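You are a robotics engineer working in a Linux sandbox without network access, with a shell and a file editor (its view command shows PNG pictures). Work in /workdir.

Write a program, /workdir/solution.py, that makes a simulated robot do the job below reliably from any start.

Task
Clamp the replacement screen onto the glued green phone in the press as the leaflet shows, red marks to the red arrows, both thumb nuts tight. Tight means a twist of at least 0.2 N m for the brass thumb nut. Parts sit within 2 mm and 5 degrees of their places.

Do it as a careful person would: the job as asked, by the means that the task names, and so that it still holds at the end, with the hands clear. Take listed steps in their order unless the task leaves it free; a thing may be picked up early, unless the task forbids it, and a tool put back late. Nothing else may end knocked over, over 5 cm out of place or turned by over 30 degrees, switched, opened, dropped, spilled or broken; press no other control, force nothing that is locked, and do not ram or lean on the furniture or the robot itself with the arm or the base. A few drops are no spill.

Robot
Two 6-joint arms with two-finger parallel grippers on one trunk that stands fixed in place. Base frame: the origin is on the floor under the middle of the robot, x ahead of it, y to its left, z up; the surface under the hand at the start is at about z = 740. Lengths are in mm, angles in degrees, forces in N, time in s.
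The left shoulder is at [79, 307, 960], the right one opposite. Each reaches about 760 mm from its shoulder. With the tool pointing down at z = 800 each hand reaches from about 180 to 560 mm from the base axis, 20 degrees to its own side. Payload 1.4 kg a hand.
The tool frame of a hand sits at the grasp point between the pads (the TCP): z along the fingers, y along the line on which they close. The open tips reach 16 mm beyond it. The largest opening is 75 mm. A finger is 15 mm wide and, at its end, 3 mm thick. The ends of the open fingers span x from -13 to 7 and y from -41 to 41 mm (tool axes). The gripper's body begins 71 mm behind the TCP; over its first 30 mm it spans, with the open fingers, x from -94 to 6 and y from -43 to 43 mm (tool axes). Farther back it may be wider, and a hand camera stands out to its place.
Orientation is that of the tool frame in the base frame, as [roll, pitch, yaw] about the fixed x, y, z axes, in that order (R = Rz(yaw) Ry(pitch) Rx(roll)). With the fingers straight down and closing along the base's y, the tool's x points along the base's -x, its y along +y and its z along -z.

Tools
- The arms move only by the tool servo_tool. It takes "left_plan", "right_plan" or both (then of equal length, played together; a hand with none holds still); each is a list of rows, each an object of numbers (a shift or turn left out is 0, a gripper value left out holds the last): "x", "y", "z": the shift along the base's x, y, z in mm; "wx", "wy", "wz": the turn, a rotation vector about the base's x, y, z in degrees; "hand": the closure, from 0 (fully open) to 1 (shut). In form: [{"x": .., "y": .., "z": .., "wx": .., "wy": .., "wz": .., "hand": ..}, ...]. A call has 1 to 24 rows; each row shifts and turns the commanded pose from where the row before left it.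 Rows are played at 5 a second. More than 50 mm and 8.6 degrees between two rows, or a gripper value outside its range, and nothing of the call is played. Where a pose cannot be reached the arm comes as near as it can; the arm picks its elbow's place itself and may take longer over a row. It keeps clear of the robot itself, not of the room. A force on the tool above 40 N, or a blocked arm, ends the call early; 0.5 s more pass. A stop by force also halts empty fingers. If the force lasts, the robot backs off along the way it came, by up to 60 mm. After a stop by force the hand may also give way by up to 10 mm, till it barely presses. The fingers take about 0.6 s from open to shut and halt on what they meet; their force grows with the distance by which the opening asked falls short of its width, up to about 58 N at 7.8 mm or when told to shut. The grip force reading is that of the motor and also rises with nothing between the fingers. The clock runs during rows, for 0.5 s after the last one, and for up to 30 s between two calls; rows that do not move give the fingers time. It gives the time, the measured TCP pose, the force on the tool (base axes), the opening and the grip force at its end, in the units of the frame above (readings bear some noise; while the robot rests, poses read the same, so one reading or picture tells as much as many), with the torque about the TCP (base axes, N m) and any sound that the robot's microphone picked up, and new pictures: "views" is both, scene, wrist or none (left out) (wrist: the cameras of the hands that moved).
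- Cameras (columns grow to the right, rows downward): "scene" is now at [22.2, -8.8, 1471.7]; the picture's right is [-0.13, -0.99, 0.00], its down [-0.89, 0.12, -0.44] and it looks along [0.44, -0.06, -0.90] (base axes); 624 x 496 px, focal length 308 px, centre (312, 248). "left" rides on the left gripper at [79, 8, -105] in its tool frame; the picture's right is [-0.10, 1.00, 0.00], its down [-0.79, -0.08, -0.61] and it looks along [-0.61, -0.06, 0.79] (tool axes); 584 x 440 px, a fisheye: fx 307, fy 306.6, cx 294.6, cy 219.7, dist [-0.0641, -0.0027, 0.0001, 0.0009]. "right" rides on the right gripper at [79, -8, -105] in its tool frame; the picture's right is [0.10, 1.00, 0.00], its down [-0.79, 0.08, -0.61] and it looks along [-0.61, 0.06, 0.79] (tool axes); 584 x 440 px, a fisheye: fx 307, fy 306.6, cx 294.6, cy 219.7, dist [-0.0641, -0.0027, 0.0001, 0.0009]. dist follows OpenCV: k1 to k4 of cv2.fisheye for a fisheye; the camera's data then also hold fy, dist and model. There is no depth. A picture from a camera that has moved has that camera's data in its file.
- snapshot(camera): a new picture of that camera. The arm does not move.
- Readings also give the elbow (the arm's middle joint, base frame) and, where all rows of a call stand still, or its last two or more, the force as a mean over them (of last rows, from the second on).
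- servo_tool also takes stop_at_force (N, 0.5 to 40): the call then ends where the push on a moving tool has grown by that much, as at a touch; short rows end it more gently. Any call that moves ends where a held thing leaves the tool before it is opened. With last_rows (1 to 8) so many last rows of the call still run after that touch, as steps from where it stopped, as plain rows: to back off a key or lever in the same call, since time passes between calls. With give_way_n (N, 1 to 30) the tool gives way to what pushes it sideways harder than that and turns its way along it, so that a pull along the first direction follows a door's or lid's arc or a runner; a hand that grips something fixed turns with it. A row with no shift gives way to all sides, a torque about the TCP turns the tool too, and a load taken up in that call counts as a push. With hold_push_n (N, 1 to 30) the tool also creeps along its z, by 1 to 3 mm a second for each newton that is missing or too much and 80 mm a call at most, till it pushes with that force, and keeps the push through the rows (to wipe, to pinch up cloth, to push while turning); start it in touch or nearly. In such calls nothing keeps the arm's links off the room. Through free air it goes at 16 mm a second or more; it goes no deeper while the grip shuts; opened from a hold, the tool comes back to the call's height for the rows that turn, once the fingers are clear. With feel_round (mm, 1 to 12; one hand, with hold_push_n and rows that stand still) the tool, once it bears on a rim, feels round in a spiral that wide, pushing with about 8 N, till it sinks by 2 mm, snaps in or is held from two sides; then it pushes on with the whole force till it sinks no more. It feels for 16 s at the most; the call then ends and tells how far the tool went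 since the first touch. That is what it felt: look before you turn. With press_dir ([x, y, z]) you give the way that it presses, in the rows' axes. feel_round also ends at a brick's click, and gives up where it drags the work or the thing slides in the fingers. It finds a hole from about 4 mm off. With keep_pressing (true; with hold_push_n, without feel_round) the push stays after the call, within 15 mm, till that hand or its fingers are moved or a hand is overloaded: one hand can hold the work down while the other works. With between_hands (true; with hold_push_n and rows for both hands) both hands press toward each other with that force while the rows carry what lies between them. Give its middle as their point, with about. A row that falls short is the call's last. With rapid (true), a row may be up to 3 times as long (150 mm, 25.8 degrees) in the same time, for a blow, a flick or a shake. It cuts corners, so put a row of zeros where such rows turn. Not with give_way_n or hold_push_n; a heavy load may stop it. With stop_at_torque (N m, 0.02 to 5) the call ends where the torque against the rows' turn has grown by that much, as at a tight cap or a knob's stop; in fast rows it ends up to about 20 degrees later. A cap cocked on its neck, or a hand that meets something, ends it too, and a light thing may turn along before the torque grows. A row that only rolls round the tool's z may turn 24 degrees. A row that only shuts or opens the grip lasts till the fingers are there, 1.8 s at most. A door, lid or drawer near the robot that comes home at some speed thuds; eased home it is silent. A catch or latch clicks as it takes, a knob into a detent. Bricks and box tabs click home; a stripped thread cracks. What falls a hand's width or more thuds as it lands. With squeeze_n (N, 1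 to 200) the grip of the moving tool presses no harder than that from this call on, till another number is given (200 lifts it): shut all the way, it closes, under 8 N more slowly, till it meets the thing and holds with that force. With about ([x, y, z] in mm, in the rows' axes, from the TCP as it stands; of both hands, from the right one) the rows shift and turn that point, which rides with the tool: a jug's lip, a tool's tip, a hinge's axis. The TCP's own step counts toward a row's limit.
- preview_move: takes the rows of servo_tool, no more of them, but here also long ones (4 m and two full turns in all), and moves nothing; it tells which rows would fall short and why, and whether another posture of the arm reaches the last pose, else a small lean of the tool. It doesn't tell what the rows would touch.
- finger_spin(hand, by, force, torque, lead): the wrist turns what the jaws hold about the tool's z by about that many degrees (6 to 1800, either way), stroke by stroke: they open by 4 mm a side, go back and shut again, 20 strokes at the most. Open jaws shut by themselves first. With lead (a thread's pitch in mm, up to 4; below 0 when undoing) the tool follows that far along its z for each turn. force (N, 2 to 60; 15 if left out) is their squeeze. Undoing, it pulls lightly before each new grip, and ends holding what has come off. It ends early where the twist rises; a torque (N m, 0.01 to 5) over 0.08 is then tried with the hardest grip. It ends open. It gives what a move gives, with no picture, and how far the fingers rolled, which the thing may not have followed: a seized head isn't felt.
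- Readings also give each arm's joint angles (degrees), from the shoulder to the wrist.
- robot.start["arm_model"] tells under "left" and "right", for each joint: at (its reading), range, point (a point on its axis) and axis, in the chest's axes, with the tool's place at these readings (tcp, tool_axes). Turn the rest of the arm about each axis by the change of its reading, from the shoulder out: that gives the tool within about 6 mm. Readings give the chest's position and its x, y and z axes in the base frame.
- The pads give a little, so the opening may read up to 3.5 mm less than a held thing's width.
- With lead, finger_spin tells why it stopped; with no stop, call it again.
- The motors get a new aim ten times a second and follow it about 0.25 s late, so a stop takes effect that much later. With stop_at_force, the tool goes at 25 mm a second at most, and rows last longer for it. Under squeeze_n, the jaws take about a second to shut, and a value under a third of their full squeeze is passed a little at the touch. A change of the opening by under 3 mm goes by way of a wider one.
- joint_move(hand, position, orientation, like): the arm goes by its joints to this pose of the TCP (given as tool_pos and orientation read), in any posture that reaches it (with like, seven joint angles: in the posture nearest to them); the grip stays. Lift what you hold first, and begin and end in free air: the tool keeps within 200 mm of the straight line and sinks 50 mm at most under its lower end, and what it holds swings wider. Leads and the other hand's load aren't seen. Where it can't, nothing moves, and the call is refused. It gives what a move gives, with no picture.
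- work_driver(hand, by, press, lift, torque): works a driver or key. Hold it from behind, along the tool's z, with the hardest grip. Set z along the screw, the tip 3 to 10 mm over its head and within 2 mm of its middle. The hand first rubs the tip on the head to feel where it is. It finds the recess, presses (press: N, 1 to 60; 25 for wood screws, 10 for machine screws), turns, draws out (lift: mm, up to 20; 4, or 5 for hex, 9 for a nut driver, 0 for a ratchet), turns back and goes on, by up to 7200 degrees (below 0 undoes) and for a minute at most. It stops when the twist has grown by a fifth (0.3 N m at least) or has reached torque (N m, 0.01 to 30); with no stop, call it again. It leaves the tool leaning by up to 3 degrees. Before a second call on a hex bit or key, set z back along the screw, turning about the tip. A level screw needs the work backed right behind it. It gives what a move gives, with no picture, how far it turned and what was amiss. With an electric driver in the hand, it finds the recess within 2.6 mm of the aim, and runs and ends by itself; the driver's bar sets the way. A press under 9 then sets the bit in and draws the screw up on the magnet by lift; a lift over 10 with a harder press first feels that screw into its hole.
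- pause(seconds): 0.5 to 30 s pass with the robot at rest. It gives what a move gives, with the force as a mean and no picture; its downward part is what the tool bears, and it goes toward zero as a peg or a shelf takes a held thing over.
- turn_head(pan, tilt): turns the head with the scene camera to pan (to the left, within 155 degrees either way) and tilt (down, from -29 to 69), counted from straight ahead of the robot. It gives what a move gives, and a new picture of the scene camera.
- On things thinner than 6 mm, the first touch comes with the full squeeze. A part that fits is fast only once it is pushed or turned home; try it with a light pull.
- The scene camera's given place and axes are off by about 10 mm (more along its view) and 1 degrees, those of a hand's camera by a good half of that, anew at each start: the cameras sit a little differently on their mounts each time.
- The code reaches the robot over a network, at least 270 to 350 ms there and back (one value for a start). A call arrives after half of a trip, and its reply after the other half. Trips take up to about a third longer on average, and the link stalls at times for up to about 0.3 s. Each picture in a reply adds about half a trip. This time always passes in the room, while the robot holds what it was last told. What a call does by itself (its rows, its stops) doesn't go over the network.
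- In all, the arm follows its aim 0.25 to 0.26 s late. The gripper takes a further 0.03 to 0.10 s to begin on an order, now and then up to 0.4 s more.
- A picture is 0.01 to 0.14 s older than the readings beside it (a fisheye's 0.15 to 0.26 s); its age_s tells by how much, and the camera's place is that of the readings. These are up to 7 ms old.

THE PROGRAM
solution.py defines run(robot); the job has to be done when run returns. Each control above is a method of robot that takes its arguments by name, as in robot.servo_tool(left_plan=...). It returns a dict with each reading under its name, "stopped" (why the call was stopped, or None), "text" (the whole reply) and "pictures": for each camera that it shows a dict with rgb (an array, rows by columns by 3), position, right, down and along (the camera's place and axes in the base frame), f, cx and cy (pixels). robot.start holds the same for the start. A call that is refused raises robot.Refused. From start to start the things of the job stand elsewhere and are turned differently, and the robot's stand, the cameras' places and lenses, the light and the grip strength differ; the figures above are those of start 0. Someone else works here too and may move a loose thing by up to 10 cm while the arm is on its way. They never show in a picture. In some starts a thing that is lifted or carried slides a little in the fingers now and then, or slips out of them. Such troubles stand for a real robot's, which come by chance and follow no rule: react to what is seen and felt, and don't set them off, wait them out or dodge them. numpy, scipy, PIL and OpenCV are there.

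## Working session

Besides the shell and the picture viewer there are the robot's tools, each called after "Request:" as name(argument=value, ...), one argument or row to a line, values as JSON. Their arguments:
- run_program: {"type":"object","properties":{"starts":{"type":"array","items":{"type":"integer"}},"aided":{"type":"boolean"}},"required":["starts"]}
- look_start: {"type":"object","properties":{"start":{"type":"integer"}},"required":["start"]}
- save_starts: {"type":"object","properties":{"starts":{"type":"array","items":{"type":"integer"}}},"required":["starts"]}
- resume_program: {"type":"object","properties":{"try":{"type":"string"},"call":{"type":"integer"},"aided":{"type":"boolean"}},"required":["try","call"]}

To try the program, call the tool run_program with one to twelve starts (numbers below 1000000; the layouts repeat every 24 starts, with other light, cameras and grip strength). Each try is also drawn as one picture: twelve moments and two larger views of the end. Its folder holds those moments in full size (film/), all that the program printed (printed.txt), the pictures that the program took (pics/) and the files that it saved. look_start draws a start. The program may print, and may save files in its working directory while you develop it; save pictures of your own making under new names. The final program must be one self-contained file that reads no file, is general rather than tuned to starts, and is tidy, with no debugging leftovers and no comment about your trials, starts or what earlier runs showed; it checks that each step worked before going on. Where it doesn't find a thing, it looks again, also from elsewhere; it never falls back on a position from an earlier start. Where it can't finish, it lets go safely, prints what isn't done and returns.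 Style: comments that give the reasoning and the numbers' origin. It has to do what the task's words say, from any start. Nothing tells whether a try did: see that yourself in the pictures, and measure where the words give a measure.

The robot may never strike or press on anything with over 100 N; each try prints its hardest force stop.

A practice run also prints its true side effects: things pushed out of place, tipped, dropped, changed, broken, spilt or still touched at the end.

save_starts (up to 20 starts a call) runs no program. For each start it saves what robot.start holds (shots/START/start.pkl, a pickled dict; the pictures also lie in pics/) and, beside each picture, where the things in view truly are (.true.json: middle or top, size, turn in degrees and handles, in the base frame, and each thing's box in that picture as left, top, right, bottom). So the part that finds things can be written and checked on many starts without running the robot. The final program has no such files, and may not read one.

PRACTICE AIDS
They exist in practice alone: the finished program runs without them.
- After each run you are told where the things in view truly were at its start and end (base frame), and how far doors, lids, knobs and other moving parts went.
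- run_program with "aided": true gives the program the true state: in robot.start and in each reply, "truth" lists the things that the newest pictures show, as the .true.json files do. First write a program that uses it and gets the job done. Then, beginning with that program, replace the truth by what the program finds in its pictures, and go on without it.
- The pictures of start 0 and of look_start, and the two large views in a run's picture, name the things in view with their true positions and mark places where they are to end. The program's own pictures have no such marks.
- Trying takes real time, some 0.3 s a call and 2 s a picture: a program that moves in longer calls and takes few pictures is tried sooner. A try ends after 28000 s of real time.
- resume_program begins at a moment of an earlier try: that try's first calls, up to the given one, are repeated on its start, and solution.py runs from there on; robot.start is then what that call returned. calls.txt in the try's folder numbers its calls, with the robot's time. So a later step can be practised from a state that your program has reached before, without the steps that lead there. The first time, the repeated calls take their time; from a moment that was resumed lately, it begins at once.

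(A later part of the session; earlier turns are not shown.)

Request:
run_program(
  starts=[50,58,59,61,49,64,65,66,67,68,69,70],
  aided=true,
)

```text
start 50: the program ran to its end; ended at 1173 s after 523 calls; force stops 0; side effects: none; picture: runs/049_start50/film.png
truly, at the start (base frame, mm): glued green phone middle [450.0, 147.0, 757.0], turned -79.0 degrees; replacement screen middle [544.0, 165.0, 754.0], turned -79.0 degrees; yellow rubber pad middle [399.0, -442.0, 756.0], turned -101.0 degrees; blue pressure plate middle [485.0, -459.0, 757.0], turned -101.0 degrees; brass thumb nut middle [369.0, -33.0, 747.0], turned 141.0 degrees; brass thumb nut middle [585.0, -456.0, 747.0], turned -159.0 degrees; black press board middle [403.0, -443.0, 747.0], turned -101.0 degrees; grey screen board middle [495.0, 155.0, 746.0], turned -79.0 degrees
truly, at the end (base frame, mm): glued green phone middle [458.0, -103.0, 758.0], turned -87.0 degrees; replacement screen middle [458.0, -103.0, 760.0], turned -88.0 degrees; yellow rubber pad middle [457.0, -103.0, 764.0], turned -88.0 degrees; blue pressure plate middle [457.0, -104.0, 771.0], turned -88.0 degrees; brass thumb nut middle [461.0, -181.0, 783.0], turned 70.0 degrees; brass thumb nut middle [454.0, -25.0, 783.0], turned -143.0 degrees; black press board middle [408.0, -439.0, 747.0], turned -103.0 degrees; grey screen board middle [495.0, 155.0, 746.0], turned -79.0 degrees
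ok
['a move ended early (stopped in row 9 (right hand): the held thing left the tool; the commanded pose is now the measured one)', 'a move ended early (out of reach)'] ['The screen is clamped onto the phone and both nuts are tight.\n', 'END 1172.7 calls 523\n']

start 58: the program ran to its end; ended at 542 s after 212 calls; force stops 0; side effects: none; picture: runs/049_start58/film.png
truly, at the start (base frame, mm): glued green phone middle [435.0, 142.0, 757.0], turned -86.0 degrees; replacement screen middle [531.0, 149.0, 754.0], turned -86.0 degrees; yellow rubber pad middle [429.0, -425.0, 756.0], turned -90.0 degrees; blue pressure plate middle [517.0, -425.0, 757.0], turned -90.0 degrees; brass thumb nut middle [266.0, -356.0, 747.0], turned 10.0 degrees; brass thumb nut middle [755.0, -369.0, 747.0], turned 40.0 degrees; black press board middle [433.0, -425.0, 747.0], turned -90.0 degrees; grey screen board middle [481.0, 145.0, 746.0], turned -86.0 degrees; screen press base middle [465.0, -120.0, 765.0], turned -90.0 degrees
truly, at the end (base frame, mm): glued green phone middle [407.0, -74.0, 758.0], turned -88.0 degrees; replacement screen middle [349.0, -44.0, 752.0], turned -87.0 degrees; yellow rubber pad middle [429.0, -425.0, 756.0], turned -90.0 degrees; blue pressure plate middle [517.0, -425.0, 757.0], turned -90.0 degrees; brass thumb nut middle [266.0, -356.0, 747.0], turned 10.0 degrees; brass thumb nut middle [755.0, -369.0, 747.0], turned 40.0 degrees; black press board middle [433.0, -425.0, 747.0], turned -90.0 degrees; grey screen board middle [481.0, 145.0, 746.0], turned -86.0 degrees; screen press base middle [407.0, -74.0, 765.0], turned -88.0 degrees
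ok
['a move ended early (stopped in row 10 (left hand): the held thing left the tool; the commanded pose is now the measured one)', 'a move ended early (stopped in row 11 (left hand): the held thing left the tool; the commanded pose is now the measured one)', 'the screen is not where it was expected', 'a move ended early (stopped in row 24 (left hand): the held thing left the tool; the commanded pose is now the measured one)', 'the fingers do not get round the screen', 'the fingers do not get round the screen', 'the fingers do not get round the screen', 'the fingers do not get round the screen'] ['Not done: the screen is not in the press; the pad is not in the press; the plate is not in the press; the left stud has no nut; the right stud has no nut; the nuts are not tight.\n', 'END 541.3 calls 212\n']

start 59: the program ran to its end; ended at 1071 s after 493 calls; force stops 0; side effects: none; picture: runs/049_start59/film.png
truly, at the start (base frame, mm): glued green phone middle [373.0, 252.0, 757.0], turned -93.0 degrees; replacement screen middle [469.0, 247.0, 754.0], turned -93.0 degrees; yellow rubber pad middle [441.0, -392.0, 756.0], turned -86.0 degrees; blue pressure plate middle [529.0, -386.0, 757.0], turned -86.0 degrees; brass thumb nut middle [359.0, -115.0, 747.0], turned -97.0 degrees; brass thumb nut middle [711.0, -318.0, 747.0], turned -79.0 degrees; grey screen board middle [419.0, 250.0, 746.0], turned -93.0 degrees; screen press base middle [515.0, -70.0, 765.0], turned -90.0 degrees; black press board middle [445.0, -392.0, 747.0], turned -86.0 degrees; press leaflet middle [733.0, -24.0, 873.0], turned -87.0 degrees
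truly, at the end (base frame, mm): glued green phone middle [507.0, -53.0, 758.0], turned -89.0 degrees; replacement screen middle [507.0, -53.0, 760.0], turned -89.0 degrees; yellow rubber pad middle [506.0, -53.0, 764.0], turned -89.0 degrees; blue pressure plate middle [507.0, -54.0, 771.0], turned -89.0 degrees; brass thumb nut middle [509.0, -131.0, 783.0], turned -157.0 degrees; brass thumb nut middle [506.0, 25.0, 783.0], turned -79.0 degrees; black press board middle [445.0, -392.0, 747.0], turned -86.0 degrees; grey screen board middle [419.0, 250.0, 746.0], turned -93.0 degrees
ok
[] ['The screen is clamped onto the phone and both nuts are tight.\n', 'END 1070.5 calls 493\n']

start 61: the program ran to its end; ended at 814 s after 372 calls; force stops 0; side effects: none; picture: runs/049_start61/film.png
truly, at the start (base frame, mm): glued green phone middle [476.0, 348.0, 757.0], turned -80.0 degrees; replacement screen middle [570.0, 364.0, 754.0], turned -80.0 degrees; yellow rubber pad middle [445.0, -248.0, 756.0], turned -81.0 degrees; blue pressure plate middle [531.0, -234.0, 757.0], turned -81.0 degrees; brass thumb nut middle [544.0, -58.0, 747.0], turned -108.0 degrees; brass thumb nut middle [342.0, -53.0, 747.0], turned 155.0 degrees; black press board middle [448.0, -247.0, 747.0], turned -81.0 degrees; grey screen board middle [521.0, 355.0, 746.0], turned -80.0 degrees
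truly, at the end (base frame, mm): glued green phone middle [503.0, 67.0, 758.0], turned -92.0 degrees; replacement screen middle [503.0, 67.0, 760.0], turned -92.0 degrees; yellow rubber pad middle [503.0, 66.0, 764.0], turned -92.0 degrees; blue pressure plate middle [503.0, 66.0, 771.0], turned -92.0 degrees; brass thumb nut middle [506.0, 144.0, 783.0], turned -135.0 degrees; brass thumb nut middle [500.0, -12.0, 783.0], turned 100.0 degrees; grey screen board middle [521.0, 355.0, 746.0], turned -80.0 degrees; black press board middle [448.0, -247.0, 747.0], turned -81.0 degrees
ok
[] ['The screen is clamped onto the phone and both nuts are tight.\n', 'END 813.9 calls 372\n']

start 49: the program ran to its end; ended at 1069 s after 497 calls; force stops 0; side effects: none; picture: runs/049_start49/film.png
truly, at the start (base frame, mm): glued green phone middle [486.0, 288.0, 757.0], turned -70.0 degrees; replacement screen middle [576.0, 322.0, 754.0], turned -70.0 degrees; yellow rubber pad middle [572.0, -336.0, 756.0], turned -100.0 degrees; blue pressure plate middle [659.0, -350.0, 757.0], turned -100.0 degrees; brass thumb nut middle [399.0, -197.0, 747.0], turned -81.0 degrees; brass thumb nut middle [382.0, -411.0, 747.0], turned 89.0 degrees; screen press base middle [565.0, -20.0, 765.0], turned -90.0 degrees; grey screen board middle [529.0, 304.0, 746.0], turned -70.0 degrees; black press board middle [576.0, -336.0, 747.0], turned -100.0 degrees
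truly, at the end (base frame, mm): glued green phone middle [550.0, -22.0, 758.0], turned -91.0 degrees; replacement screen middle [550.0, -21.0, 760.0], turned -91.0 degrees; yellow rubber pad middle [551.0, -22.0, 764.0], turned -91.0 degrees; blue pressure plate middle [550.0, -22.0, 771.0], turned -91.0 degrees; brass thumb nut middle [552.0, 56.0, 783.0], turned -107.0 degrees; brass thumb nut middle [549.0, -100.0, 783.0], turned 80.0 degrees; grey screen board middle [529.0, 304.0, 746.0], turned -70.0 degrees; black press board middle [561.0, -334.0, 747.0], turned -100.0 degrees
ok
['the nut is not where it was expected'] ['The screen is clamped onto the phone and both nuts are tight.\n', 'END 1068.7 calls 497\n']

start 64: the program ran to its end; ended at 601 s after 281 calls; force stops 0; side effects: none; picture: runs/049_start64/film.png
truly, at the start (base frame, mm): glued green phone middle [492.0, 300.0, 757.0], turned -102.0 degrees; replacement screen middle [586.0, 280.0, 754.0], turned -102.0 degrees; yellow rubber pad middle [479.0, -279.0, 756.0], turned -94.0 degrees; blue pressure plate middle [567.0, -285.0, 757.0], turned -94.0 degrees; brass thumb nut middle [609.0, -111.0, 747.0], turned 39.0 degrees; brass thumb nut middle [370.0, -231.0, 753.0], turned -138.0 degrees; screen press base middle [515.0, -20.0, 765.0], turned -90.0 degrees; grey screen board middle [537.0, 290.0, 746.0], turned -102.0 degrees; black press board middle [483.0, -279.0, 747.0], turned -94.0 degrees
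truly, at the end (base frame, mm): glued green phone middle [462.0, 7.0, 758.0], turned -87.0 degrees; replacement screen middle [463.0, 7.0, 760.0], turned -87.0 degrees; yellow rubber pad middle [499.0, -280.0, 756.0], turned -95.0 degrees; blue pressure plate middle [554.0, -284.0, 757.0], turned -94.0 degrees; brass thumb nut middle [609.0, -111.0, 747.0], turned 39.0 degrees; brass thumb nut middle [370.0, -231.0, 753.0], turned -138.0 degrees; black press board middle [484.0, -279.0, 747.0], turned -94.0 degrees; grey screen board middle [503.0, 294.0, 746.0], turned -102.0 degrees
ok
['a move ended early (stopped in row 5 (left hand): the held thing left the tool; the commanded pose is now the measured one)', 'the pad has not settled in its place', 'the fingers do not get round the pad', 'the fingers do not get round the pad', 'the fingers do not get round the pad', 'the fingers do not get round the pad'] ['Not done: the pad is not in the press; the plate is not in the press; the left stud has no nut; the right stud has no nut; the nuts are not tight.\n', 'END 600.5 calls 281\n']

start 65: the program ran to its end; ended at 1257 s after 583 calls; force stops 0; side effects: none; picture: runs/049_start65/film.png
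truly, at the start (base frame, mm): glued green phone middle [486.0, 142.0, 757.0], turned -72.0 degrees; replacement screen middle [577.0, 172.0, 754.0], turned -72.0 degrees; yellow rubber pad middle [449.0, -444.0, 756.0], turned -95.0 degrees; blue pressure plate middle [537.0, -452.0, 757.0], turned -95.0 degrees; brass thumb nut middle [613.0, -158.0, 747.0], turned 8.0 degrees; brass thumb nut middle [342.0, -368.0, 753.0], turned -157.0 degrees; black press board middle [453.0, -445.0, 747.0], turned -95.0 degrees; grey screen board middle [529.0, 157.0, 746.0], turned -72.0 degrees
truly, at the end (base frame, mm): glued green phone middle [495.0, -110.0, 758.0], turned -87.0 degrees; replacement screen middle [495.0, -110.0, 760.0], turned -87.0 degrees; yellow rubber pad middle [495.0, -110.0, 764.0], turned -87.0 degrees; blue pressure plate middle [495.0, -111.0, 771.0], turned -87.0 degrees; brass thumb nut middle [490.0, -32.0, 783.0], turned -18.0 degrees; brass thumb nut middle [499.0, -188.0, 783.0], turned -165.0 degrees; black press board middle [453.0, -445.0, 747.0], turned -95.0 degrees; grey screen board middle [529.0, 157.0, 746.0], turned -72.0 degrees
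ok
['a move ended early (stopped in row 12 (right hand): the held thing left the tool; the commanded pose is now the measured one)', 'a nut had to be turned over', 'the nut is not where it was expected'] ['The screen is clamped onto the phone and both nuts are tight.\n', 'END 1255.9 calls 583\n']

start 66: the program ran to its end; ended at 1354 s after 584 calls; force stops 0; side effects: none; picture: runs/049_start66/film.png
truly, at the start (base frame, mm): glued green phone middle [478.0, 251.0, 757.0], turned -58.0 degrees; replacement screen middle [559.0, 303.0, 754.0], turned -58.0 degrees; yellow rubber pad middle [526.0, -327.0, 756.0], turned -113.0 degrees; blue pressure plate middle [607.0, -362.0, 757.0], turned -113.0 degrees; brass thumb nut middle [424.0, -95.0, 747.0], turned 79.0 degrees; brass thumb nut middle [459.0, -404.0, 753.0], turned 148.0 degrees; screen press base middle [515.0, -20.0, 765.0], turned -90.0 degrees; grey screen board middle [516.0, 276.0, 746.0], turned -58.0 degrees; black press board middle [530.0, -329.0, 747.0], turned -113.0 degrees
truly, at the end (base frame, mm): glued green phone middle [491.0, -16.0, 758.0], turned -93.0 degrees; replacement screen middle [491.0, -15.0, 760.0], turned -93.0 degrees; yellow rubber pad middle [491.0, -15.0, 764.0], turned -93.0 degrees; blue pressure plate middle [491.0, -16.0, 771.0], turned -93.0 degrees; brass thumb nut middle [488.0, -94.0, 783.0], turned 20.0 degrees; brass thumb nut middle [495.0, 62.0, 783.0], turned 153.0 degrees; black press board middle [500.0, -318.0, 747.0], turned -116.0 degrees; grey screen board middle [516.0, 276.0, 746.0], turned -58.0 degrees
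ok
['a move ended early (stopped in row 9 (right hand): the held thing left the tool; the commanded pose is now the measured one)', 'a move ended early (stopped in row 11 (right hand): the held thing left the tool; the commanded pose is now the measured one)', 'a move ended early (stopped in row 24 (right hand): the held thing left the tool; the commanded pose is now the measured one)'] ['The screen is clamped onto the phone and both nuts are tight.\n', 'END 1353.5 calls 584\n']

start 67: the program ran to its end; ended at 1059 s after 466 calls; force stops 0; side effects: none; picture: runs/049_start67/film.png
truly, at the start (base frame, mm): glued green phone middle [407.0, 257.0, 757.0], turned -69.0 degrees; replacement screen middle [497.0, 291.0, 754.0], turned -69.0 degrees; yellow rubber pad middle [447.0, -283.0, 756.0], turned -87.0 degrees; blue pressure plate middle [535.0, -279.0, 757.0], turned -87.0 degrees; brass thumb nut middle [441.0, -123.0, 747.0], turned 120.0 degrees; brass thumb nut middle [565.0, -103.0, 747.0], turned 38.0 degrees; black press board middle [451.0, -283.0, 747.0], turned -87.0 degrees; screen press base middle [515.0, 30.0, 765.0], turned -90.0 degrees; grey screen board middle [450.0, 274.0, 746.0], turned -69.0 degrees
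truly, at the end (base frame, mm): glued green phone middle [503.0, 20.0, 758.0], turned -89.0 degrees; replacement screen middle [503.0, 19.0, 760.0], turned -89.0 degrees; yellow rubber pad middle [503.0, 21.0, 764.0], turned -88.0 degrees; blue pressure plate middle [502.0, 19.0, 771.0], turned -89.0 degrees; brass thumb nut middle [505.0, -59.0, 783.0], turned 84.0 degrees; brass thumb nut middle [501.0, 97.0, 783.0], turned 18.0 degrees; black press board middle [451.0, -283.0, 747.0], turned -87.0 degrees; grey screen board middle [450.0, 274.0, 746.0], turned -69.0 degrees
ok
['a move ended early (stopped in row 5 (left hand): the held thing left the tool; the commanded pose is now the measured one)', 'a move ended early (stopped in row 2 (left hand): the held thing left the tool; the commanded pose is now the measured one)'] ['The screen is clamped onto the phone and both nuts are tight.\n', 'END 1058.5 calls 466\n']

start 68: the program ran to its end; ended at 1231 s after 547 calls; force stops 0; side effects: none; picture: runs/049_start68/film.png
truly, at the start (base frame, mm): glued green phone middle [414.0, 343.0, 757.0], turned -71.0 degrees; replacement screen middle [505.0, 375.0, 754.0], turned -71.0 degrees; yellow rubber pad middle [501.0, -292.0, 756.0], turned -90.0 degrees; blue pressure plate middle [589.0, -292.0, 757.0], turned -90.0 degrees; brass thumb nut middle [388.0, -66.0, 747.0], turned -107.0 degrees; brass thumb nut middle [618.0, -118.0, 747.0], turned 145.0 degrees; screen press base middle [515.0, 30.0, 765.0], turned -90.0 degrees; black press board middle [505.0, -292.0, 747.0], turned -90.0 degrees; grey screen board middle [458.0, 358.0, 746.0], turned -71.0 degrees
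truly, at the end (base frame, mm): glued green phone middle [500.0, 18.0, 758.0], turned -90.0 degrees; replacement screen middle [500.0, 18.0, 760.0], turned -90.0 degrees; yellow rubber pad middle [501.0, 18.0, 764.0], turned -91.0 degrees; blue pressure plate middle [500.0, 17.0, 771.0], turned -90.0 degrees; brass thumb nut middle [499.0, -60.0, 783.0], turned -161.0 degrees; brass thumb nut middle [500.0, 96.0, 783.0], turned 119.0 degrees; grey screen board middle [458.0, 358.0, 746.0], turned -71.0 degrees; black press board middle [505.0, -292.0, 747.0], turned -90.0 degrees
ok
["the nut's top is not where it was expected", 'a nut had to be turned over'] ['The screen is clamped onto the phone and both nuts are tight.\n', 'END 1230.2 calls 547\n']

start 69: the program ran to its end; ended at 966 s after 443 calls; force stops 0; side effects: none; picture: runs/049_start69/film.png
truly, at the start (base frame, mm): glued green phone middle [424.0, 230.0, 757.0], turned -77.0 degrees; replacement screen middle [518.0, 252.0, 754.0], turned -77.0 degrees; yellow rubber pad middle [473.0, -413.0, 756.0], turned -90.0 degrees; blue pressure plate middle [561.0, -414.0, 757.0], turned -90.0 degrees; brass thumb nut middle [424.0, -309.0, 753.0], turned -21.0 degrees; brass thumb nut middle [584.0, -259.0, 747.0], turned -77.0 degrees; black press board middle [477.0, -413.0, 747.0], turned -90.0 degrees; grey screen board middle [469.0, 240.0, 746.0], turned -77.0 degrees; screen press base middle [515.0, -70.0, 765.0], turned -90.0 degrees
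truly, at the end (base frame, mm): glued green phone middle [496.0, -64.0, 758.0], turned -90.0 degrees; replacement screen middle [496.0, -64.0, 760.0], turned -90.0 degrees; yellow rubber pad middle [497.0, -64.0, 764.0], turned -90.0 degrees; blue pressure plate middle [496.0, -64.0, 771.0], turned -90.0 degrees; brass thumb nut middle [496.0, -141.0, 783.0], turned -55.0 degrees; brass thumb nut middle [496.0, 15.0, 783.0], turned -78.0 degrees; black press board middle [477.0, -413.0, 747.0], turned -90.0 degrees; grey screen board middle [469.0, 240.0, 746.0], turned -77.0 degrees
ok
[] ['The screen is clamped onto the phone and both nuts are tight.\n', 'END 965.8 calls 443\n']

start 70: the program ran to its end; ended at 886 s after 402 calls; force stops 0; side effects: none; picture: runs/049_start70/film.png
truly, at the start (base frame, mm): glued green phone middle [508.0, 224.0, 757.0], turned -54.0 degrees; replacement screen middle [586.0, 280.0, 754.0], turned -54.0 degrees; yellow rubber pad middle [481.0, -397.0, 756.0], turned -76.0 degrees; blue pressure plate middle [566.0, -375.0, 757.0], turned -76.0 degrees; brass thumb nut middle [351.0, -155.0, 747.0], turned 156.0 degrees; brass thumb nut middle [380.0, -214.0, 747.0], turned 150.0 degrees; black press board middle [485.0, -396.0, 747.0], turned -76.0 degrees; grey screen board middle [546.0, 251.0, 746.0], turned -54.0 degrees
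truly, at the end (base frame, mm): glued green phone middle [495.0, -63.0, 758.0], turned -90.0 degrees; yellow rubber pad middle [493.0, -62.0, 764.0], turned -90.0 degrees; blue pressure plate middle [495.0, -63.0, 771.0], turned -90.0 degrees; brass thumb nut middle [495.0, -141.0, 783.0], turned 102.0 degrees; brass thumb nut middle [495.0, 15.0, 783.0], turned 128.0 degrees; black press board middle [485.0, -396.0, 747.0], turned -76.0 degrees; grey screen board middle [528.0, 252.0, 746.0], turned -54.0 degrees
ok
[] ['The screen is clamped onto the phone and both nuts are tight.\n', 'END 885.0 calls 402\n']
```

```bash
cd /workdir; cat dev/tb.sh; grep -n "TROUBLE\|^== \(lay\|put_back\|pick_part\)\|^shut" runs/049_start58/log.txt | cut -c1-200; T=1 W=220 dev/tb.sh 049_start58 "TROUBLE.*do not get round" 32 1 0
```

```text
#!/bin/bash
# tb.sh RUN pattern before [nth] [after]: log lines before the nth match
f=$(ls -d /workdir/runs/$1)/log.txt
n=$(grep -n -- "$2" $f | sed -n "${4:-1}p" | cut -d: -f1)
a=$((n-$3)); [ $a -lt 1 ] && a=1
sed -n "${a},$((n+${5:-0}))p" $f | grep -v "^Looking" | sed 's/ off \[.*//; s/score [0-9.]* //; s/ at \[[^]]*\]//; s/  */ /g; s/array//g; s/\[ /[/g' | { if [ -n "$T" ]; then cat; else grep -v TRUTH; fi; } | cut -c1-${W:-200}
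9:== lay ['phone'] call 7 t 26.7
32:== pick_part ['left', 'phone', <function Job.lay.<locals>.grip at 0x7f5756203c40>] call 29 t 73.3
37:shut phone 58.4 [-0.06 -1.28 -4.66]
45:TROUBLE call 40 a move ended early (stopped in row 10 (left hand): the held thing left the tool; the commanded pose is now the measured one) | work lay place_part misfit look play
55:== lay ['phone'] call 46 t 128.0
61:== pick_part ['left', 'phone', <function Job.lay.<locals>.grip at 0x7f5756203c40>] call 50 t 142.3
68:shut phone 58.9 [ 0.58  0.76 -3.96]
94:== lay ['screen'] call 72 t 178.7
95:== pick_part ['left', 'screen', <function Job.lay.<locals>.grip at 0x7f5756203c40>] call 73 t 180.9
103:shut screen 54.0 [ 0.12  0.81 -1.82]
109:TROUBLE call 85 a move ended early (stopped in row 11 (left hand): the held thing left the tool; the commanded pose is now the measured one) | work lay place_part misfit look play
121:== lay ['screen'] call 90 t 225.4
122:== pick_part ['left', 'screen', <function Job.lay.<locals>.grip at 0x7f5756203c40>] call 91 t 232.2
127:TROUBLE call 95 the screen is not where it was expected | work lay pick_part see_part see
139:== lay ['screen'] call 100 t 263.2
140:== pick_part ['left', 'screen', <function Job.lay.<locals>.grip at 0x7f5756203c40>] call 101 t 270.2
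145:shut screen 54.2 [ 0.21 -0.93 -2.83]
151:TROUBLE call 110 a move ended early (stopped in row 24 (left hand): the held thing left the tool; the commanded pose is now the measured one) | work lay place_part misfit look play
163:== lay ['screen'] call 115 t 315.4
164:== put_back ['left', 'screen'] call 116 t 322.4
165:== pick_part ['left', 'screen', <function Job.put_back.<locals>.grip at 0x7f5741ae3060>] call 116 t 322.4
184:TROUBLE call 133 the fingers do not get round the screen | work lay put_back pick_part grasp
196:== lay ['screen'] call 139 t 374.1
197:== put_back ['left', 'screen'] call 140 t 380.8
198:== pick_part ['left', 'screen', <function Job.put_back.<locals>.grip at 0x7f5741b42340>] call 140 t 380.8
220:TROUBLE call 159 the fingers do not get round the screen | work lay put_back pick_part grasp
232:== lay ['screen'] call 165 t 436.6
233:== put_back ['left', 'screen'] call 166 t 443.7
234:== pick_part ['left', 'screen', <function Job.put_back.<locals>.grip at 0x7f5741b42340>] call 166 t 443.7
253:TROUBLE call 183 the fingers do not get round the screen | work lay put_back pick_part grasp
265:== lay ['screen'] call 189 t 495.5
266:== put_back ['left', 'screen'] call 190 t 502.1
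267:== pick_part ['left', 'screen', <function Job.put_back.<locals>.grip at 0x7f574192f920>] call 190 t 502.1
289:TROUBLE call 209 the fingers do not get round the screen | work lay put_back pick_part grasp
== free_hands [] call 110 t 292.4
 TRUTH free_hands phone 407,-74,758 -88 t0; screen 349,-44,752 -87 t23; pad 429,-425,756 -90 t0; plate 517,-425,757 -90 t0; nut 266,-356,747 10 t0; nut 755,-369,747 40 t0; black 433,-425,747 -90 t0; grey 481,145,746 -86 
== orient [] call 111 t 297.9
== survey [] call 111 t 297.9
 TRUTH survey phone 407,-74,758 -88 t0; screen 349,-44,752 -87 t23; pad 429,-425,756 -90 t0; plate 517,-425,757 -90 t0; nut 266,-356,747 10 t0; nut 755,-369,747 40 t0; black 433,-425,747 -90 t0; grey 481,145,746 -86 t0; 
 see#114 l press share 0.79 hits 146 vs guess [-3.54 -3.64 0.51 -0.29 -0.02 -0.62]
 see#114 l press share 0.80 hits 146 vs guess [-0.04 -0.01 0.04 -0.14 -0.02 -0.02]
 see#115 r press share 0.69 hits 135 vs guess [-2.8 -2.85 -0.15 0.15 0.14 0.87]
 see#115 r press share 0.69 hits 136 vs guess [-0.04 0.02 -0.02 0.05 0.05 -0.02]
 TRUTH orient phone 407,-74,758 -88 t0; screen 349,-44,752 -87 t23; pad 429,-425,756 -90 t0; plate 517,-425,757 -90 t0; nut 266,-356,747 10 t0; nut 755,-369,747 40 t0; base 407,-74,765 -88 t0; grey 481,145,746 -86 t0; bl
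== lay ['screen'] call 115 t 315.4
== put_back ['left', 'screen'] call 116 t 322.4
== pick_part ['left', 'screen', <function Job.put_back.<locals>.grip at 0x7f5741ae3060>] call 116 t 322.4
 see#118 l screen share 0.89 hits 128 vs guess [-0.08 0.32 0.41 22.26 -0.69 -0.59]
 see#120 l screen share 0.89 hits 142 vs guess [0.13 -0.35 0.43 0.7 0.24 0.2 ]
 nudge [-0.46 0.71 6.84 0.35 -0.01 -0.02] [-59.99 43.64 96.54 21.43 -16.42 34. ] [-0.15 1.51 0.7 -2.21 -0.15 -0.37] 0.1
 nudge [-0.26 0.86 6.99 0.25 -0.22 -0.24] [-60. 43.3 97.32 20.5 -16.5 34.5 ] [-0.14 1.57 1.51 -2.85 -0.06 -0.04] 0.53
 nudge [-0.53 0.93 6.78 0.31 -0.34 -0.18] [-60.16 43.33 97.42 20.42 -16.83 34.3 ] [0.01 2.49 1.42 -1.73 0.27 -0.68] 0.7
 nudge [-0.19 1.2 6.58 0.37 -0.51 -0.09] [-60.18 43.4 97.47 20.26 -17.2 34.2 ] [0.04 2.97 1.36 -1.72 0.64 -0.91] 0.7
 nudge [-0.1 1.09 6.25 0.23 -0.5 -0.41] [-60.09 43.15 98.04 19.53 -16.82 34.9 ] [0.59 3.21 1.36 -2.42 1.91 -0.05] 0.7
 nudge [0.01 1.29 6.59 0.22 -0.55 -0.34] [-60.07 43.08 98.12 19.5 -16.92 34.8 ] [0.56 2.97 1.29 -1.68 1.11 -0.87] 0.7
 nudge [0.02 1.35 6.6 0.2 -0.58 -0.24] [-60.08 43.09 98.12 19.5 -17.01 34.6 ] [0.57 2.92 1.29 -1.76 1.26 -1.01] 0.7
 nudge [0.02 1.35 6.6 0.2 -0.58 -0.24] [-60.08 43.09 98.12 19.5 -17.01 34.6 ] [0.57 2.92 1.29 -1.76 1.23 -1.05] 0.7
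 nudge [0.02 1.35 6.6 0.2 -0.58 -0.24] [-60.08 43.09 98.12 19.5 -17.01 34.6 ] [0.57 2.92 1.29 -1.76 1.23 -1.05] 0.7
 nudge [0.02 1.35 6.6 0.18 -0.57 -0.19] [-60.07 43.09 98.11 19.49 -17.01 34.5 ] [0.57 2.92 1.29 -1.76 1.23 -0.95] 0.7
 nudge [0.02 1.35 6.6 0.18 -0.57 -0.19] [-60.07 43.09 98.11 19.49 -17.01 34.5 ] [0.57 2.92 1.29 -1.75 1.24 -0.96] 0.7
 nudge [0.02 1.35 6.6 0.18 -0.57 -0.19] [-60.07 43.09 98.11 19.49 -17.01 34.5 ] [0.57 2.92 1.29 -1.75 1.24 -0.96] 0.7
 settle in 13 calls, to call 133 [0.04 2.69 5.94 0.32 -1.03 -0.39]
 TRUTH pick_part phone 407,-74,758 -88 t0; screen 349,-44,752 -87 t23; pad 429,-425,756 -90 t0; plate 517,-425,757 -90 t0; nut 266,-356,747 10 t0; nut 755,-369,747 40 t0; base 407,-74,765 -88 t0; black 433,-425,747 -90 t
 TRUTH put_back phone 407,-74,758 -88 t0; screen 349,-44,752 -87 t23; pad 429,-425,756 -90 t0; plate 517,-425,757 -90 t0; nut 266,-356,747 10 t0; nut 755,-369,747 40 t0; base 407,-74,765 -88 t0; black 433,-425,747 -90 t0
 TRUTH lay phone 407,-74,758 -88 t0; screen 349,-44,752 -87 t23; pad 429,-425,756 -90 t0; plate 517,-425,757 -90 t0; nut 266,-356,747 10 t0; nut 755,-369,747 40 t0; base 407,-74,765 -88 t0; black 433,-425,747 -90 t0; gre
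TROUBLE call 133 the fingers do not get round the screen | work lay put_back pick_part grasp
```

View /workdir/runs/049_start58/film.png

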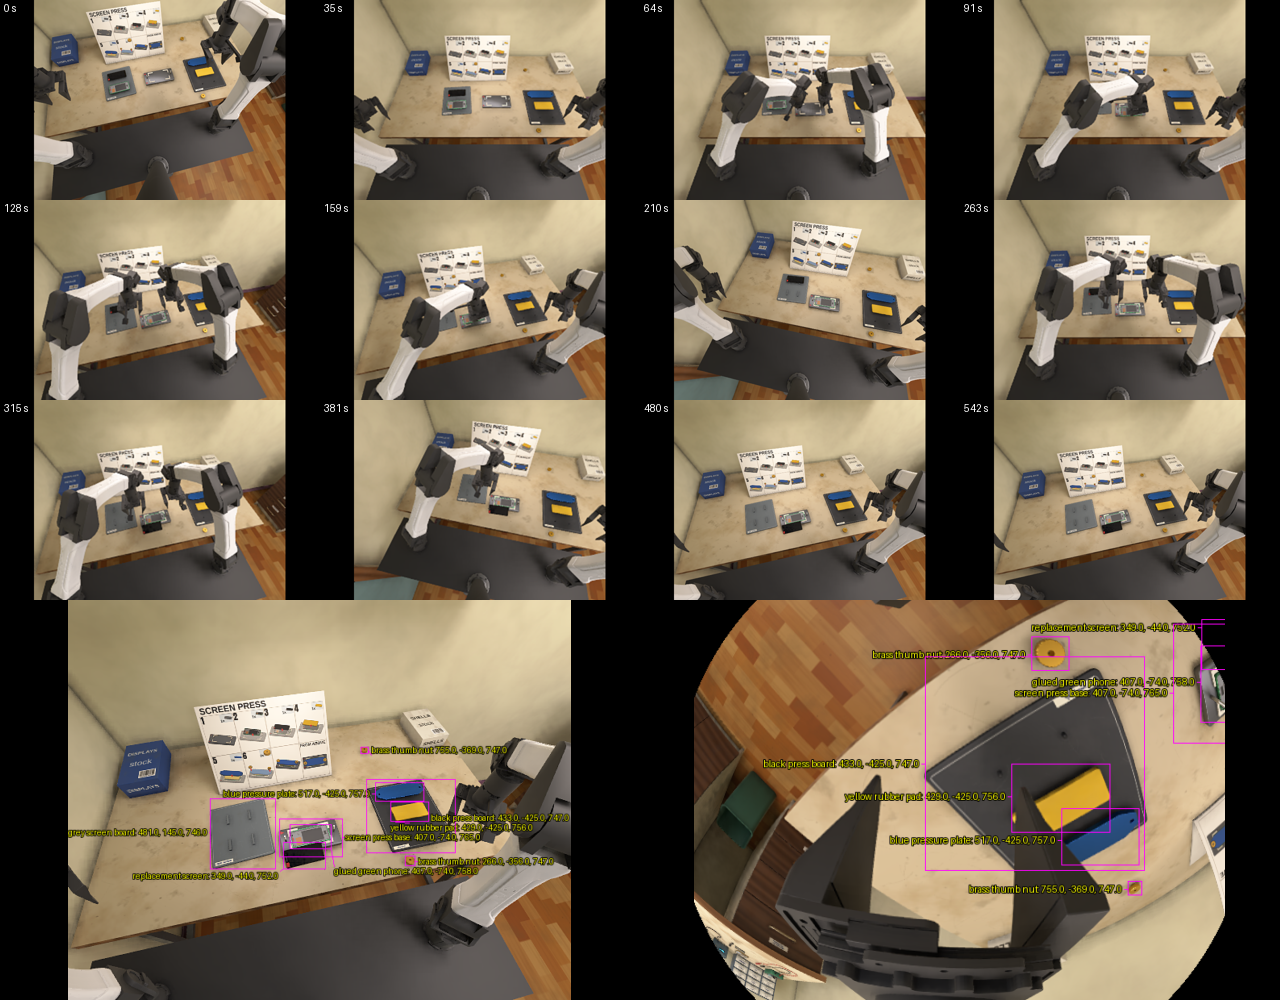

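```bash
cd /workdir && grep -n "TROUBLE\|^== \(lay\|put_back\)\|^shut\|RESULT" runs/049_start64/log.txt | cut -c1-200; W=200 dev/tb.sh 049_start64 "TROUBLE.*not settled" 22 1 0;  T=1 W=220 dev/tb.sh 049_start64 "TROUBLE.*do not get round" 42 1 0
```

```text
9:== lay ['phone'] call 7 t 25.4
40:shut phone 58.7 [-0.81  0.96 -4.77]
69:RESULT phone [-0.4  -0.42  0.67  0.05 -0.08  0.05]
72:== lay ['screen'] call 57 t 121.4
96:shut screen 53.9 [ 0.48 -2.93 -3.22]
107:TROUBLE call 88 a move ended early (stopped in row 5 (left hand): the held thing left the tool; the commanded pose is now the measured one) | work lay place_part misfit look play
119:== lay ['screen'] call 94 t 208.8
123:RESULT screen [-0.36  0.79 -0.02 -0.   -0.05  0.38]
126:== lay ['pad'] call 97 t 221.0
132:shut pad 52.9 [-0.32 -1.1  -3.1 ]
210:RESULT pad [-1.57  1.39  0.31 -0.11 -0.09 -0.09]
213:TROUBLE call 156 the pad has not settled in its place | work lay
225:== lay ['pad'] call 161 t 330.8
229:RESULT pad [-1.74  1.4   0.12 -0.13 -0.06 -0.06]
231:== put_back ['right', 'pad'] call 165 t 345.8
238:shut pad 53.2 [ 1.89 -1.59 -4.01]
248:RESULT screen [ 0.42  0.75 -0.03  0.01 -0.06  0.38]
268:TROUBLE call 198 the fingers do not get round the pad | work lay pick_part grasp
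280:== lay ['pad'] call 204 t 436.4
302:TROUBLE call 224 the fingers do not get round the pad | work lay pick_part grasp
314:== lay ['pad'] call 230 t 495.8
333:TROUBLE call 248 the fingers do not get round the pad | work lay pick_part grasp
345:== lay ['pad'] call 254 t 550.8
371:TROUBLE call 278 the fingers do not get round the pad | work lay pick_part grasp
 see#146 r pad share 0.97 hits 84 vs guess [0.03 0.02 -0.01 -0.13 -0.07 -0.06]
 see#146 r press share 0.99 hits 104 vs guess [-0.86 -0.07 0.2 0.23 0.04 0.06]
misfit [-1.77 3.33 7.48 0.34 0.16 0.26] [-0.25 1.86 1.75 -0.06 -0.26 0.38] [-1.4 -0.6 -0.9] [-0.09 -1.64 1.12 -0.83 0.28 -0.02]
 see#148 r pad share 0.95 hits 82 vs guess [0.01 0.02 -0.03 -0.06 -0.07 0.01]
 see#148 r press share 0.99 hits 102 vs guess [-0.5 -0.89 -0.05 0.16 0.11 0.01]
misfit [-2.06 3.66 7.64 0.29 0.17 0.03] [-0.8 2.31 1.75 -0.12 -0.18 0.05] [2.8 1.8 -0.8] [-0.15 0.36 0.68 -0.64 -0.42 0.31]
 see#150 r pad share 0.98 hits 88 vs guess [0.06 -0.07 0.12 0.05 0.12 0.12]
 see#150 r press share 0.97 hits 115 vs guess [0.64 0.79 -0.11 -0.08 0.07 -0.09]
misfit [-0.62 0.01 2.79 -0.16 0.14 0.15] [-0.39 -0.74 -1.53 -0.3 0.09 0.22] [0.9 0.9 -0.9] [-0.04 0.16 0.34 -0.38 -0.28 0.31]
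 see#152 r pad share 1.00 hits 89 vs guess [0.03 -0.07 0.02 0.04 -0. 0. ]
 see#152 r press share 0.98 hits 118 vs guess [0.19 0.58 0.51 0.08 -0. -0.09]
misfit [-0.32 0.23 3.19 -0.03 0.04 -0.09] [0.78 -0.78 -0.96 -0.16 -0.14 -0.12] [1.3 1. -0.8] [-0.03 -1.73 0.36 -0.36 0.24 0. ]
 see#154 r pad share 0.98 hits 88 vs guess [-0.04 -0.06 -0.03 0. 0.02 -0.04]
 see#154 r press share 0.98 hits 120 vs guess [0.58 -1.28 -0.79 -0.14 -0.16 0.07]
lowered [-0.19 0.12 2.5 -0.17 -0.04 -0.13] 2.617305201374557 [-6.1 -5.4 0.2]
== inspect ['right', 'pad'] call 154 t 307.8
 see#156 r press share 0.98 hits 189 vs guess [-1.6 0.89 0.46 -0.08 -0.08 0.12]
 see#156 r pad share 1.00 hits 98 vs guess [-1.57 1.39 0.31 -0.11 -0.09 -0.09]
RESULT pad [-1.57 1.39 0.31 -0.11 -0.09 -0.09]
TROUBLE call 156 the pad has not settled in its place | work lay
== inspect ['right', 'pad'] call 162 t 338.5
 see#164 r press share 0.98 hits 188 vs guess [-2.64 1.26 2.29 -0.05 0.39 0.03]
 see#164 r pad share 1.00 hits 97 vs guess [-1.74 1.4 0.12 -0.13 -0.06 -0.06]
RESULT pad [-1.74 1.4 0.12 -0.13 -0.06 -0.06]
 TRUTH inspect phone 462,7,758 -87 t0; screen 462,7,760 -87 t0; pad 464,9,765 -88 t0; plate 567,-285,757 -94 t0; nut 609,-111,747 39 t0; nut 370,-231,753 -138 t0; base 463,8,765 -87 t0; black 483,-279,747 -94 t0; grey 50
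== put_back ['right', 'pad'] call 165 t 345.8
== pick_part ['right', 'pad', <function Job.put_back.<locals>.grip at 0x7ff8e4846480>] call 165 t 345.8
 see#167 r pad share 0.98 hits 93 vs guess [7.14 -14.2 9.09 -0.35 -0.1 0.51]
 see#169 r pad share 0.92 hits 100 vs guess [-1.4 -1.61 -0.01 -0.22 -0.09 0.28]
 nudge [0.04 0.09 3.59 -0.02 -0.1 -0.06] [39.91 68.47 41.38 65.07 -5.71 -57.71] [0.22 0.96 0.4 -0.59 0.46 0.45] -0.61
 nudge [-0.35 -0.3 -0.93 -0.09 -0.03 -0.07] [39.9 68.55 42.15 64.38 -5.7 -57.7 ] [0.23 0.87 0.36 -0.67 0.45 0.44] -0.09
 settle in 2 calls, to call 171 [-0.69 -0.59 -0.83 -0.16 -0.06 -0.14]
shut pad 53.2 [1.89 -1.59 -4.01]
 TRUTH pick_part phone 462,7,758 -87 t0; screen 463,7,760 -87 t0; pad 463,9,764 -88 t0; plate 567,-285,757 -94 t0; nut 609,-111,747 39 t0; nut 370,-231,753 -138 t0; base 463,8,765 -87 t0; black 483,-279,747 -94 t0; grey 
== set_down ['right', [519.0, -298.0, 772.0]] call 172 t 358.0
 nudge [-0.35 0.05 -0.15 0. 0.09 0.09] [5.48 48.51 82.8 47.41 -7.4 -84.91] [-0.22 0.72 0.33 -0.57 -0.34 -0.09] 0.07
 settle in 2 calls, to call 174 [-1.04 0.16 -0.22 0.01 0.26 0.28]
 TRUTH set_down phone 462,7,758 -87 t0; screen 463,7,760 -87 t0; pad 500,-280,755 -95 t14; plate 567,-285,757 -94 t0; nut 609,-111,747 39 t0; nut 370,-231,753 -138 t0; black 483,-279,747 -94 t0; base 463,8,765 -87 t0; gr
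 TRUTH put_back phone 462,7,758 -87 t0; screen 463,7,760 -87 t0; pad 500,-280,755 -95 t14; plate 567,-285,757 -94 t0; nut 609,-111,747 39 t0; nut 370,-231,753 -138 t0; black 483,-279,747 -94 t0; base 463,8,765 -87 t0; gr
== inspect ['left', 'screen'] call 176 t 375.1
 see#179 l press share 0.94 hits 164 vs guess [-0.1 -0.41 0.67 -0.13 0.09 0.58]
 see#179 l screen's mark share 1.00 hits 56 vs guess [0.42 0.75 -0.03 0.01 -0.06 0.38]
RESULT screen [0.42 0.75 -0.03 0.01 -0.06 0.38]
 TRUTH inspect phone 462,7,758 -87 t0; screen 463,7,760 -87 t0; pad 500,-280,755 -95 t14; plate 567,-285,757 -94 t0; nut 609,-111,747 39 t0; nut 370,-231,753 -138 t0; base 463,8,765 -87 t0; grey 503,294,746 -102 t0; blac
== pick_part ['right', 'pad', <function Job.lay.<locals>.grip at 0x7ff8e4846480>] call 180 t 387.9
 see#183 r pad share 1.00 hits 97 vs guess [-0.9 -2.35 -5. -14.33 -0.81 0.04]
 see#185 r pad share 0.99 hits 94 vs guess [-0.09 -1.39 1.13 -0.4 0.2 -0.04]
 nudge [-0.26 -0.76 9.37 -0.13 0. -0.08] [5.01 64.44 52.85 75.88 -9. -85.3 ] [-0.1 2.12 0.52 -1.41 -0.67 -0.46] 0.04
 nudge [-3.21 -0.51 1.92 0.12 0.53 -0.02] [4.94 64.51 54.52 75.09 -9.48 -85.6 ] [-0.03 2.05 0.65 -2.11 -0.63 -0.38] 0.7
 nudge [-3.48 -0.7 2.16 0.12 0.61 -0.05] [4.89 64.52 54.49 75.25 -9.5 -85.61] [0.02 2.04 0.68 -2.18 -0.61 -0.38] 0.7
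 nudge [-3.48 -0.7 2.16 0.12 0.61 -0.05] [4.89 64.52 54.49 75.25 -9.5 -85.61] [0.02 2.04 0.68 -2.15 -0.79 -0.38] 0.7
 nudge [-3.32 -0.31 2.26 0.12 0.56 -0. ] [4.99 64.49 54.5 75.18 -9.5 -85.6 ] [-0.08 2.07 0.67 -2.08 -0.95 -0.38] 0.7
 nudge [-3.48 -0.31 2.16 0.12 0.6 0. ] [4.99 64.52 54.49 75.24 -9.5 -85.61] [-0.08 2.04 0.68 -2.18 -0.94 -0.38] 0.7
 nudge [-3.48 -0.31 2.16 0.12 0.6 0. ] [4.99 64.52 54.49 75.24 -9.5 -85.61] [-0.08 2.04 0.68 -2.15 -0.94 -0.38] 0.7
 nudge [-3.48 -0.31 2.16 0.12 0.6 0. ] [4.99 64.52 54.49 75.24 -9.5 -85.61] [-0.08 2.04 0.68 -2.15 -0.94 -0.38] 0.7
 nudge [-3.42 -0.31 2.16 0.12 0.59 0. ] [4.99 64.52 54.48 75.23 -9.5 -85.61] [-0.08 2.04 0.69 -2.14 -0.94 -0.37] 0.7
 nudge [-3.42 -0.31 2.16 0.12 0.59 0. ] [4.99 64.52 54.48 75.23 -9.5 -85.61] [-0.08 2.04 0.69 -2.13 -0.94 -0.37] 0.7
 nudge [-3.42 -0.31 2.16 0.12 0.59 0. ] [4.99 64.52 54.48 75.23 -9.5 -85.61] [-0.08 2.04 0.69 -2.13 -0.94 -0.37] 0.7
 nudge [-3.42 -0.31 2.16 0.12 0.59 0. ] [4.99 64.52 54.48 75.23 -9.5 -85.61] [-0.08 2.04 0.69 -2.13 -0.94 -0.37] 0.7
 settle in 13 calls, to call 198 [-6.85 -0.62 1.94 0.22 1.06 0.01]
 TRUTH pick_part phone 462,7,758 -87 t0; screen 463,7,760 -87 t0; pad 500,-280,755 -95 t14; plate 559,-285,763 -94 t30; nut 609,-111,747 39 t0; nut 370,-231,753 -138 t0; black 484,-279,747 -94 t0; base 463,8,765 -87 t0; 
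 TRUTH lay phone 462,7,758 -87 t0; screen 463,7,760 -87 t0; pad 500,-280,755 -95 t14; plate 559,-285,763 -94 t30; nut 609,-111,747 39 t0; nut 370,-231,753 -138 t0; black 484,-279,747 -94 t0; base 463,8,765 -87 t0; grey 5
TROUBLE call 198 the fingers do not get round the pad | work lay pick_part grasp
```

```bash
cd /workdir && for n in 2 3 4; do W=150 dev/tb.sh 049_start58 "TROUBLE.*do not get round" 6 $n 0; done
```

```text
 nudge [0.06 0.27 3.79 -0.26 -0.35 -0.26] [-59.94 43.22 98.43 18.53 -16.3 34.5 ] [0.41 2.6 1.32 -1.07 1.43 -1. ] 0.7
 nudge [0.06 0.27 3.79 -0.26 -0.35 -0.26] [-59.94 43.22 98.43 18.53 -16.3 34.5 ] [0.41 2.6 1.32 -1.08 1.43 -1.02] 0.7
 settle in 13 calls, to call 159 [0.13 0.54 3.41 -0.46 -0.64 -0.52]
TROUBLE call 159 the fingers do not get round the screen | work lay put_back pick_part grasp
 nudge [-1.46 3.77 6.05 0.72 -0.26 -0.26] [-61.69 47.86 88.57 25.82 -17.01 32.9 ] [0.59 2.93 1. -3.09 1.15 -0.94] 0.7
 nudge [-1.46 3.77 6.05 0.72 -0.26 -0.26] [-61.69 47.86 88.57 25.82 -17.01 32.9 ] [0.59 2.93 1. -3.09 1.15 -0.94] 0.7
 settle in 13 calls, to call 183 [-2.92 7.54 5.45 1.3 -0.47 -0.52]
TROUBLE call 183 the fingers do not get round the screen | work lay put_back pick_part grasp
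 nudge [-0.04 0.97 3.79 0.23 -0.33 -0.25] [-58.05 39.16 106.26 15.19 -16.19 36.6 ] [0.49 2.2 1.66 -2.64 1.21 0.17] 0.7
 nudge [-0.04 0.97 3.79 0.22 -0.35 -0.24] [-58.05 39.14 106.31 15.13 -16.2 36.6 ] [0.49 2.22 1.61 -2.57 1.22 0.18] 0.7
 settle in 13 calls, to call 209 [-0.08 1.94 3.41 0.39 -0.63 -0.49]
TROUBLE call 209 the fingers do not get round the screen | work lay put_back pick_part grasp
```

```bash
cd /workdir && cp -r src src_v8 && ls runs/049_start64/*.pkl runs/049_start58/*.pkl | tr '\n' ' '; cat dev/e26.py; cat dev/mkstate.py; grep -h "^studs\|^rib" runs/049*/log.txt | tr '\n' ' '; echo; grep -h "^shut" runs/049*/log.txt | awk '{print $2,$3}' | sort | awk '{a[$1]=a[$1]" "$2} END{for(k in a) print k,a[k]}'
```

```text
runs/049_start58/log.pkl runs/049_start58/order.pkl runs/049_start58/s100.pkl runs/049_start58/s110.pkl runs/049_start58/s115.pkl runs/049_start58/s133.pkl runs/049_start58/s139.pkl runs/049_start58/s159.pkl runs/049_start58/s165.pkl runs/049_start58/s183.pkl runs/049_start58/s189.pkl runs/049_start58/s209.pkl runs/049_start58/s40.pkl runs/049_start58/s46.pkl runs/049_start58/s7.pkl runs/049_start58/s72.pkl runs/049_start58/s85.pkl runs/049_start58/s90.pkl runs/049_start58/s95.pkl runs/049_start64/log.pkl runs/049_start64/order.pkl runs/049_start64/s156.pkl runs/049_start64/s161.pkl runs/049_start64/s198.pkl runs/049_start64/s204.pkl runs/049_start64/s224.pkl runs/049_start64/s230.pkl runs/049_start64/s248.pkl runs/049_start64/s254.pkl runs/049_start64/s278.pkl runs/049_start64/s57.pkl runs/049_start64/s7.pkl runs/049_start64/s88.pkl runs/049_start64/s94.pkl runs/049_start64/s97.pkl def place_part(self, arm, shape):
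    """Lines the held part up by pictures of it and the press, lowers it and lets it go."""
    part, seat = PARTS[shape], self.seat(shape)

    def tool(above):
        return over(self.places[PRESS] @ seat @ inv(arm.held), above)

    def misfit(reach=6):
        picture = self.look(arm)
        self.see_load(arm, picture, 12) if reach > 6 else self.check_load(arm, picture)
        return inv(self.see_press(arm, picture, reach) @ seat) @ arm.tool @ arm.held

    def on_arc(above):      # from here the shoulder alone lowers the part to where it is to enter
        return arm.true_tool(arm.lowered(arm.solve(tool(entry))[0], entry - above))

    def off(q):
        return to_step(inv(tool(0) @ arm.held) @ arm.true_tool(q) @ arm.held)

    def error(q):
        height = off(q)[2]
        x, y, _, *turns = off(arm.lowered(q, height - entry) if part.guide else q)
        return np.array([x, y, height - hover, *turns]) / (play, play, 1.5, 1.3, 1, play)

    arm.travel(aloft(tool(part.guide + 20)))
    misfit(10 if shape is PLATE else 30)
    tips = [FINGERTIP + (x, y, 0) for x in (-5.5, 5.5) for y in (-shape.width / 2, shape.width / 2)]
    gap = part.gap + max(0, -carry(inv(arm.held), tips)[:, 2].min() - part.depth)
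    entry, hover = (part.guide, part.guide + 4) if part.guide else (gap, gap)
    arm.go(on_arc(hover + 8), .3)
    misfit()
    arm.note_droop()
    arm.go(on_arc(hover), .1)

    rng=np.random.default_rng(1)
    for trial in range(7):
        play=.8
        for attempt in range(10):
            seen=misfit()
            if not self.nudge(arm,error): break
        arm.sink(off(arm.joints)[2]+(3 if trial%2 else 6))
        out='TRIAL %d'%trial
        for stage in (0,7,12,16):
            if stage:
                base=arm.true_tool(arm.aim);aim=arm.aim
                for k in np.r_[0:16]:
                    a=k*np.pi/6+trial;r=stage*min(1,(k+1)/3)
                    arm.aim_at(np.clip(arm.solve(shift(r*np.cos(a),r*np.sin(a))@base)[0],-JOINT_LIMITS,JOINT_LIMITS),1)
                arm.aim_at(aim,.1)
            a0=arm.anchor;seen=misfit();top=shape.at(seen)[:,2].max()
            out+=' | %d: %s %.1f F%.1f m%.1f'%(stage,to_step(seen)[[0,1,5]].round(1),top,arm.force[2],apart(a0,arm.anchor))
            if top<1.7: break
        print(out)
        arm.go(on_arc(hover + 3)).go(on_arc(hover), .05)
    raise ZeroDivisionError
Job.place_part=place_part
def body(r):
    j=Job(r)
    for k in range(5):
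        try: j.work()
        except Trouble as t: print('TROUBLE',t);j.setbacks+=1
        except ZeroDivisionError: return
run=logged(body)
import sys,base64
print('import base64\nSTATE=pickle.loads(base64.b64decode(%r))'%base64.b64encode(open(sys.argv[1],'rb').read()))
studs [5.6, 5.6] rib 7.7 rib 7.8 studs [26.3, 26.1] studs [5.7, 5.4] studs [26.1, 26.0] studs [5.6, 5.6] studs [5.8, 5.4] studs [26.4, 26.1] studs [5.6, 5.4] studs [26.2, 25.4] studs [5.3, 5.6] rib 7.7 studs [5.7, 5.6] studs [25.5, 25.9] studs [5.5, 5.6] rib 7.5 studs [25.9, 25.5] studs [5.5, 5.6] studs [26.0, 25.9] studs [5.9, 5.6] studs [26.2, 26.1] studs [5.1, 5.6] studs [26.3, 26.2] studs [5.4, 5.7] rib 7.7 studs [26.4, 26.2] 
screen  53.9 53.9 54.0 54.0 54.1 54.1 54.1 54.2 54.2 54.2 54.2 54.4 54.4
pad  52.9 52.9 53.0 53.0 53.0 53.0 53.0 53.1 53.1 53.1 53.2 53.2 53.2 53.2 53.3 53.3 53.3 53.5 54.1
nut  25.3 25.3 25.3 25.4 25.5 25.5 25.5 25.6 25.6 25.7 25.7 25.7 25.7 25.8 25.8 25.9 25.9 25.9 25.9 26.0 26.0 26.0 26.0 26.1 26.1 26.1 26.1 26.2 26.3 26.4 26.4
plate  53.5 53.5 53.5 53.5 53.6 53.7 53.7 53.7 53.9 53.9
phone  58.3 58.4 58.5 58.6 58.6 58.6 58.6 58.6 58.7 58.7 58.8 58.8 58.9 59.0
```

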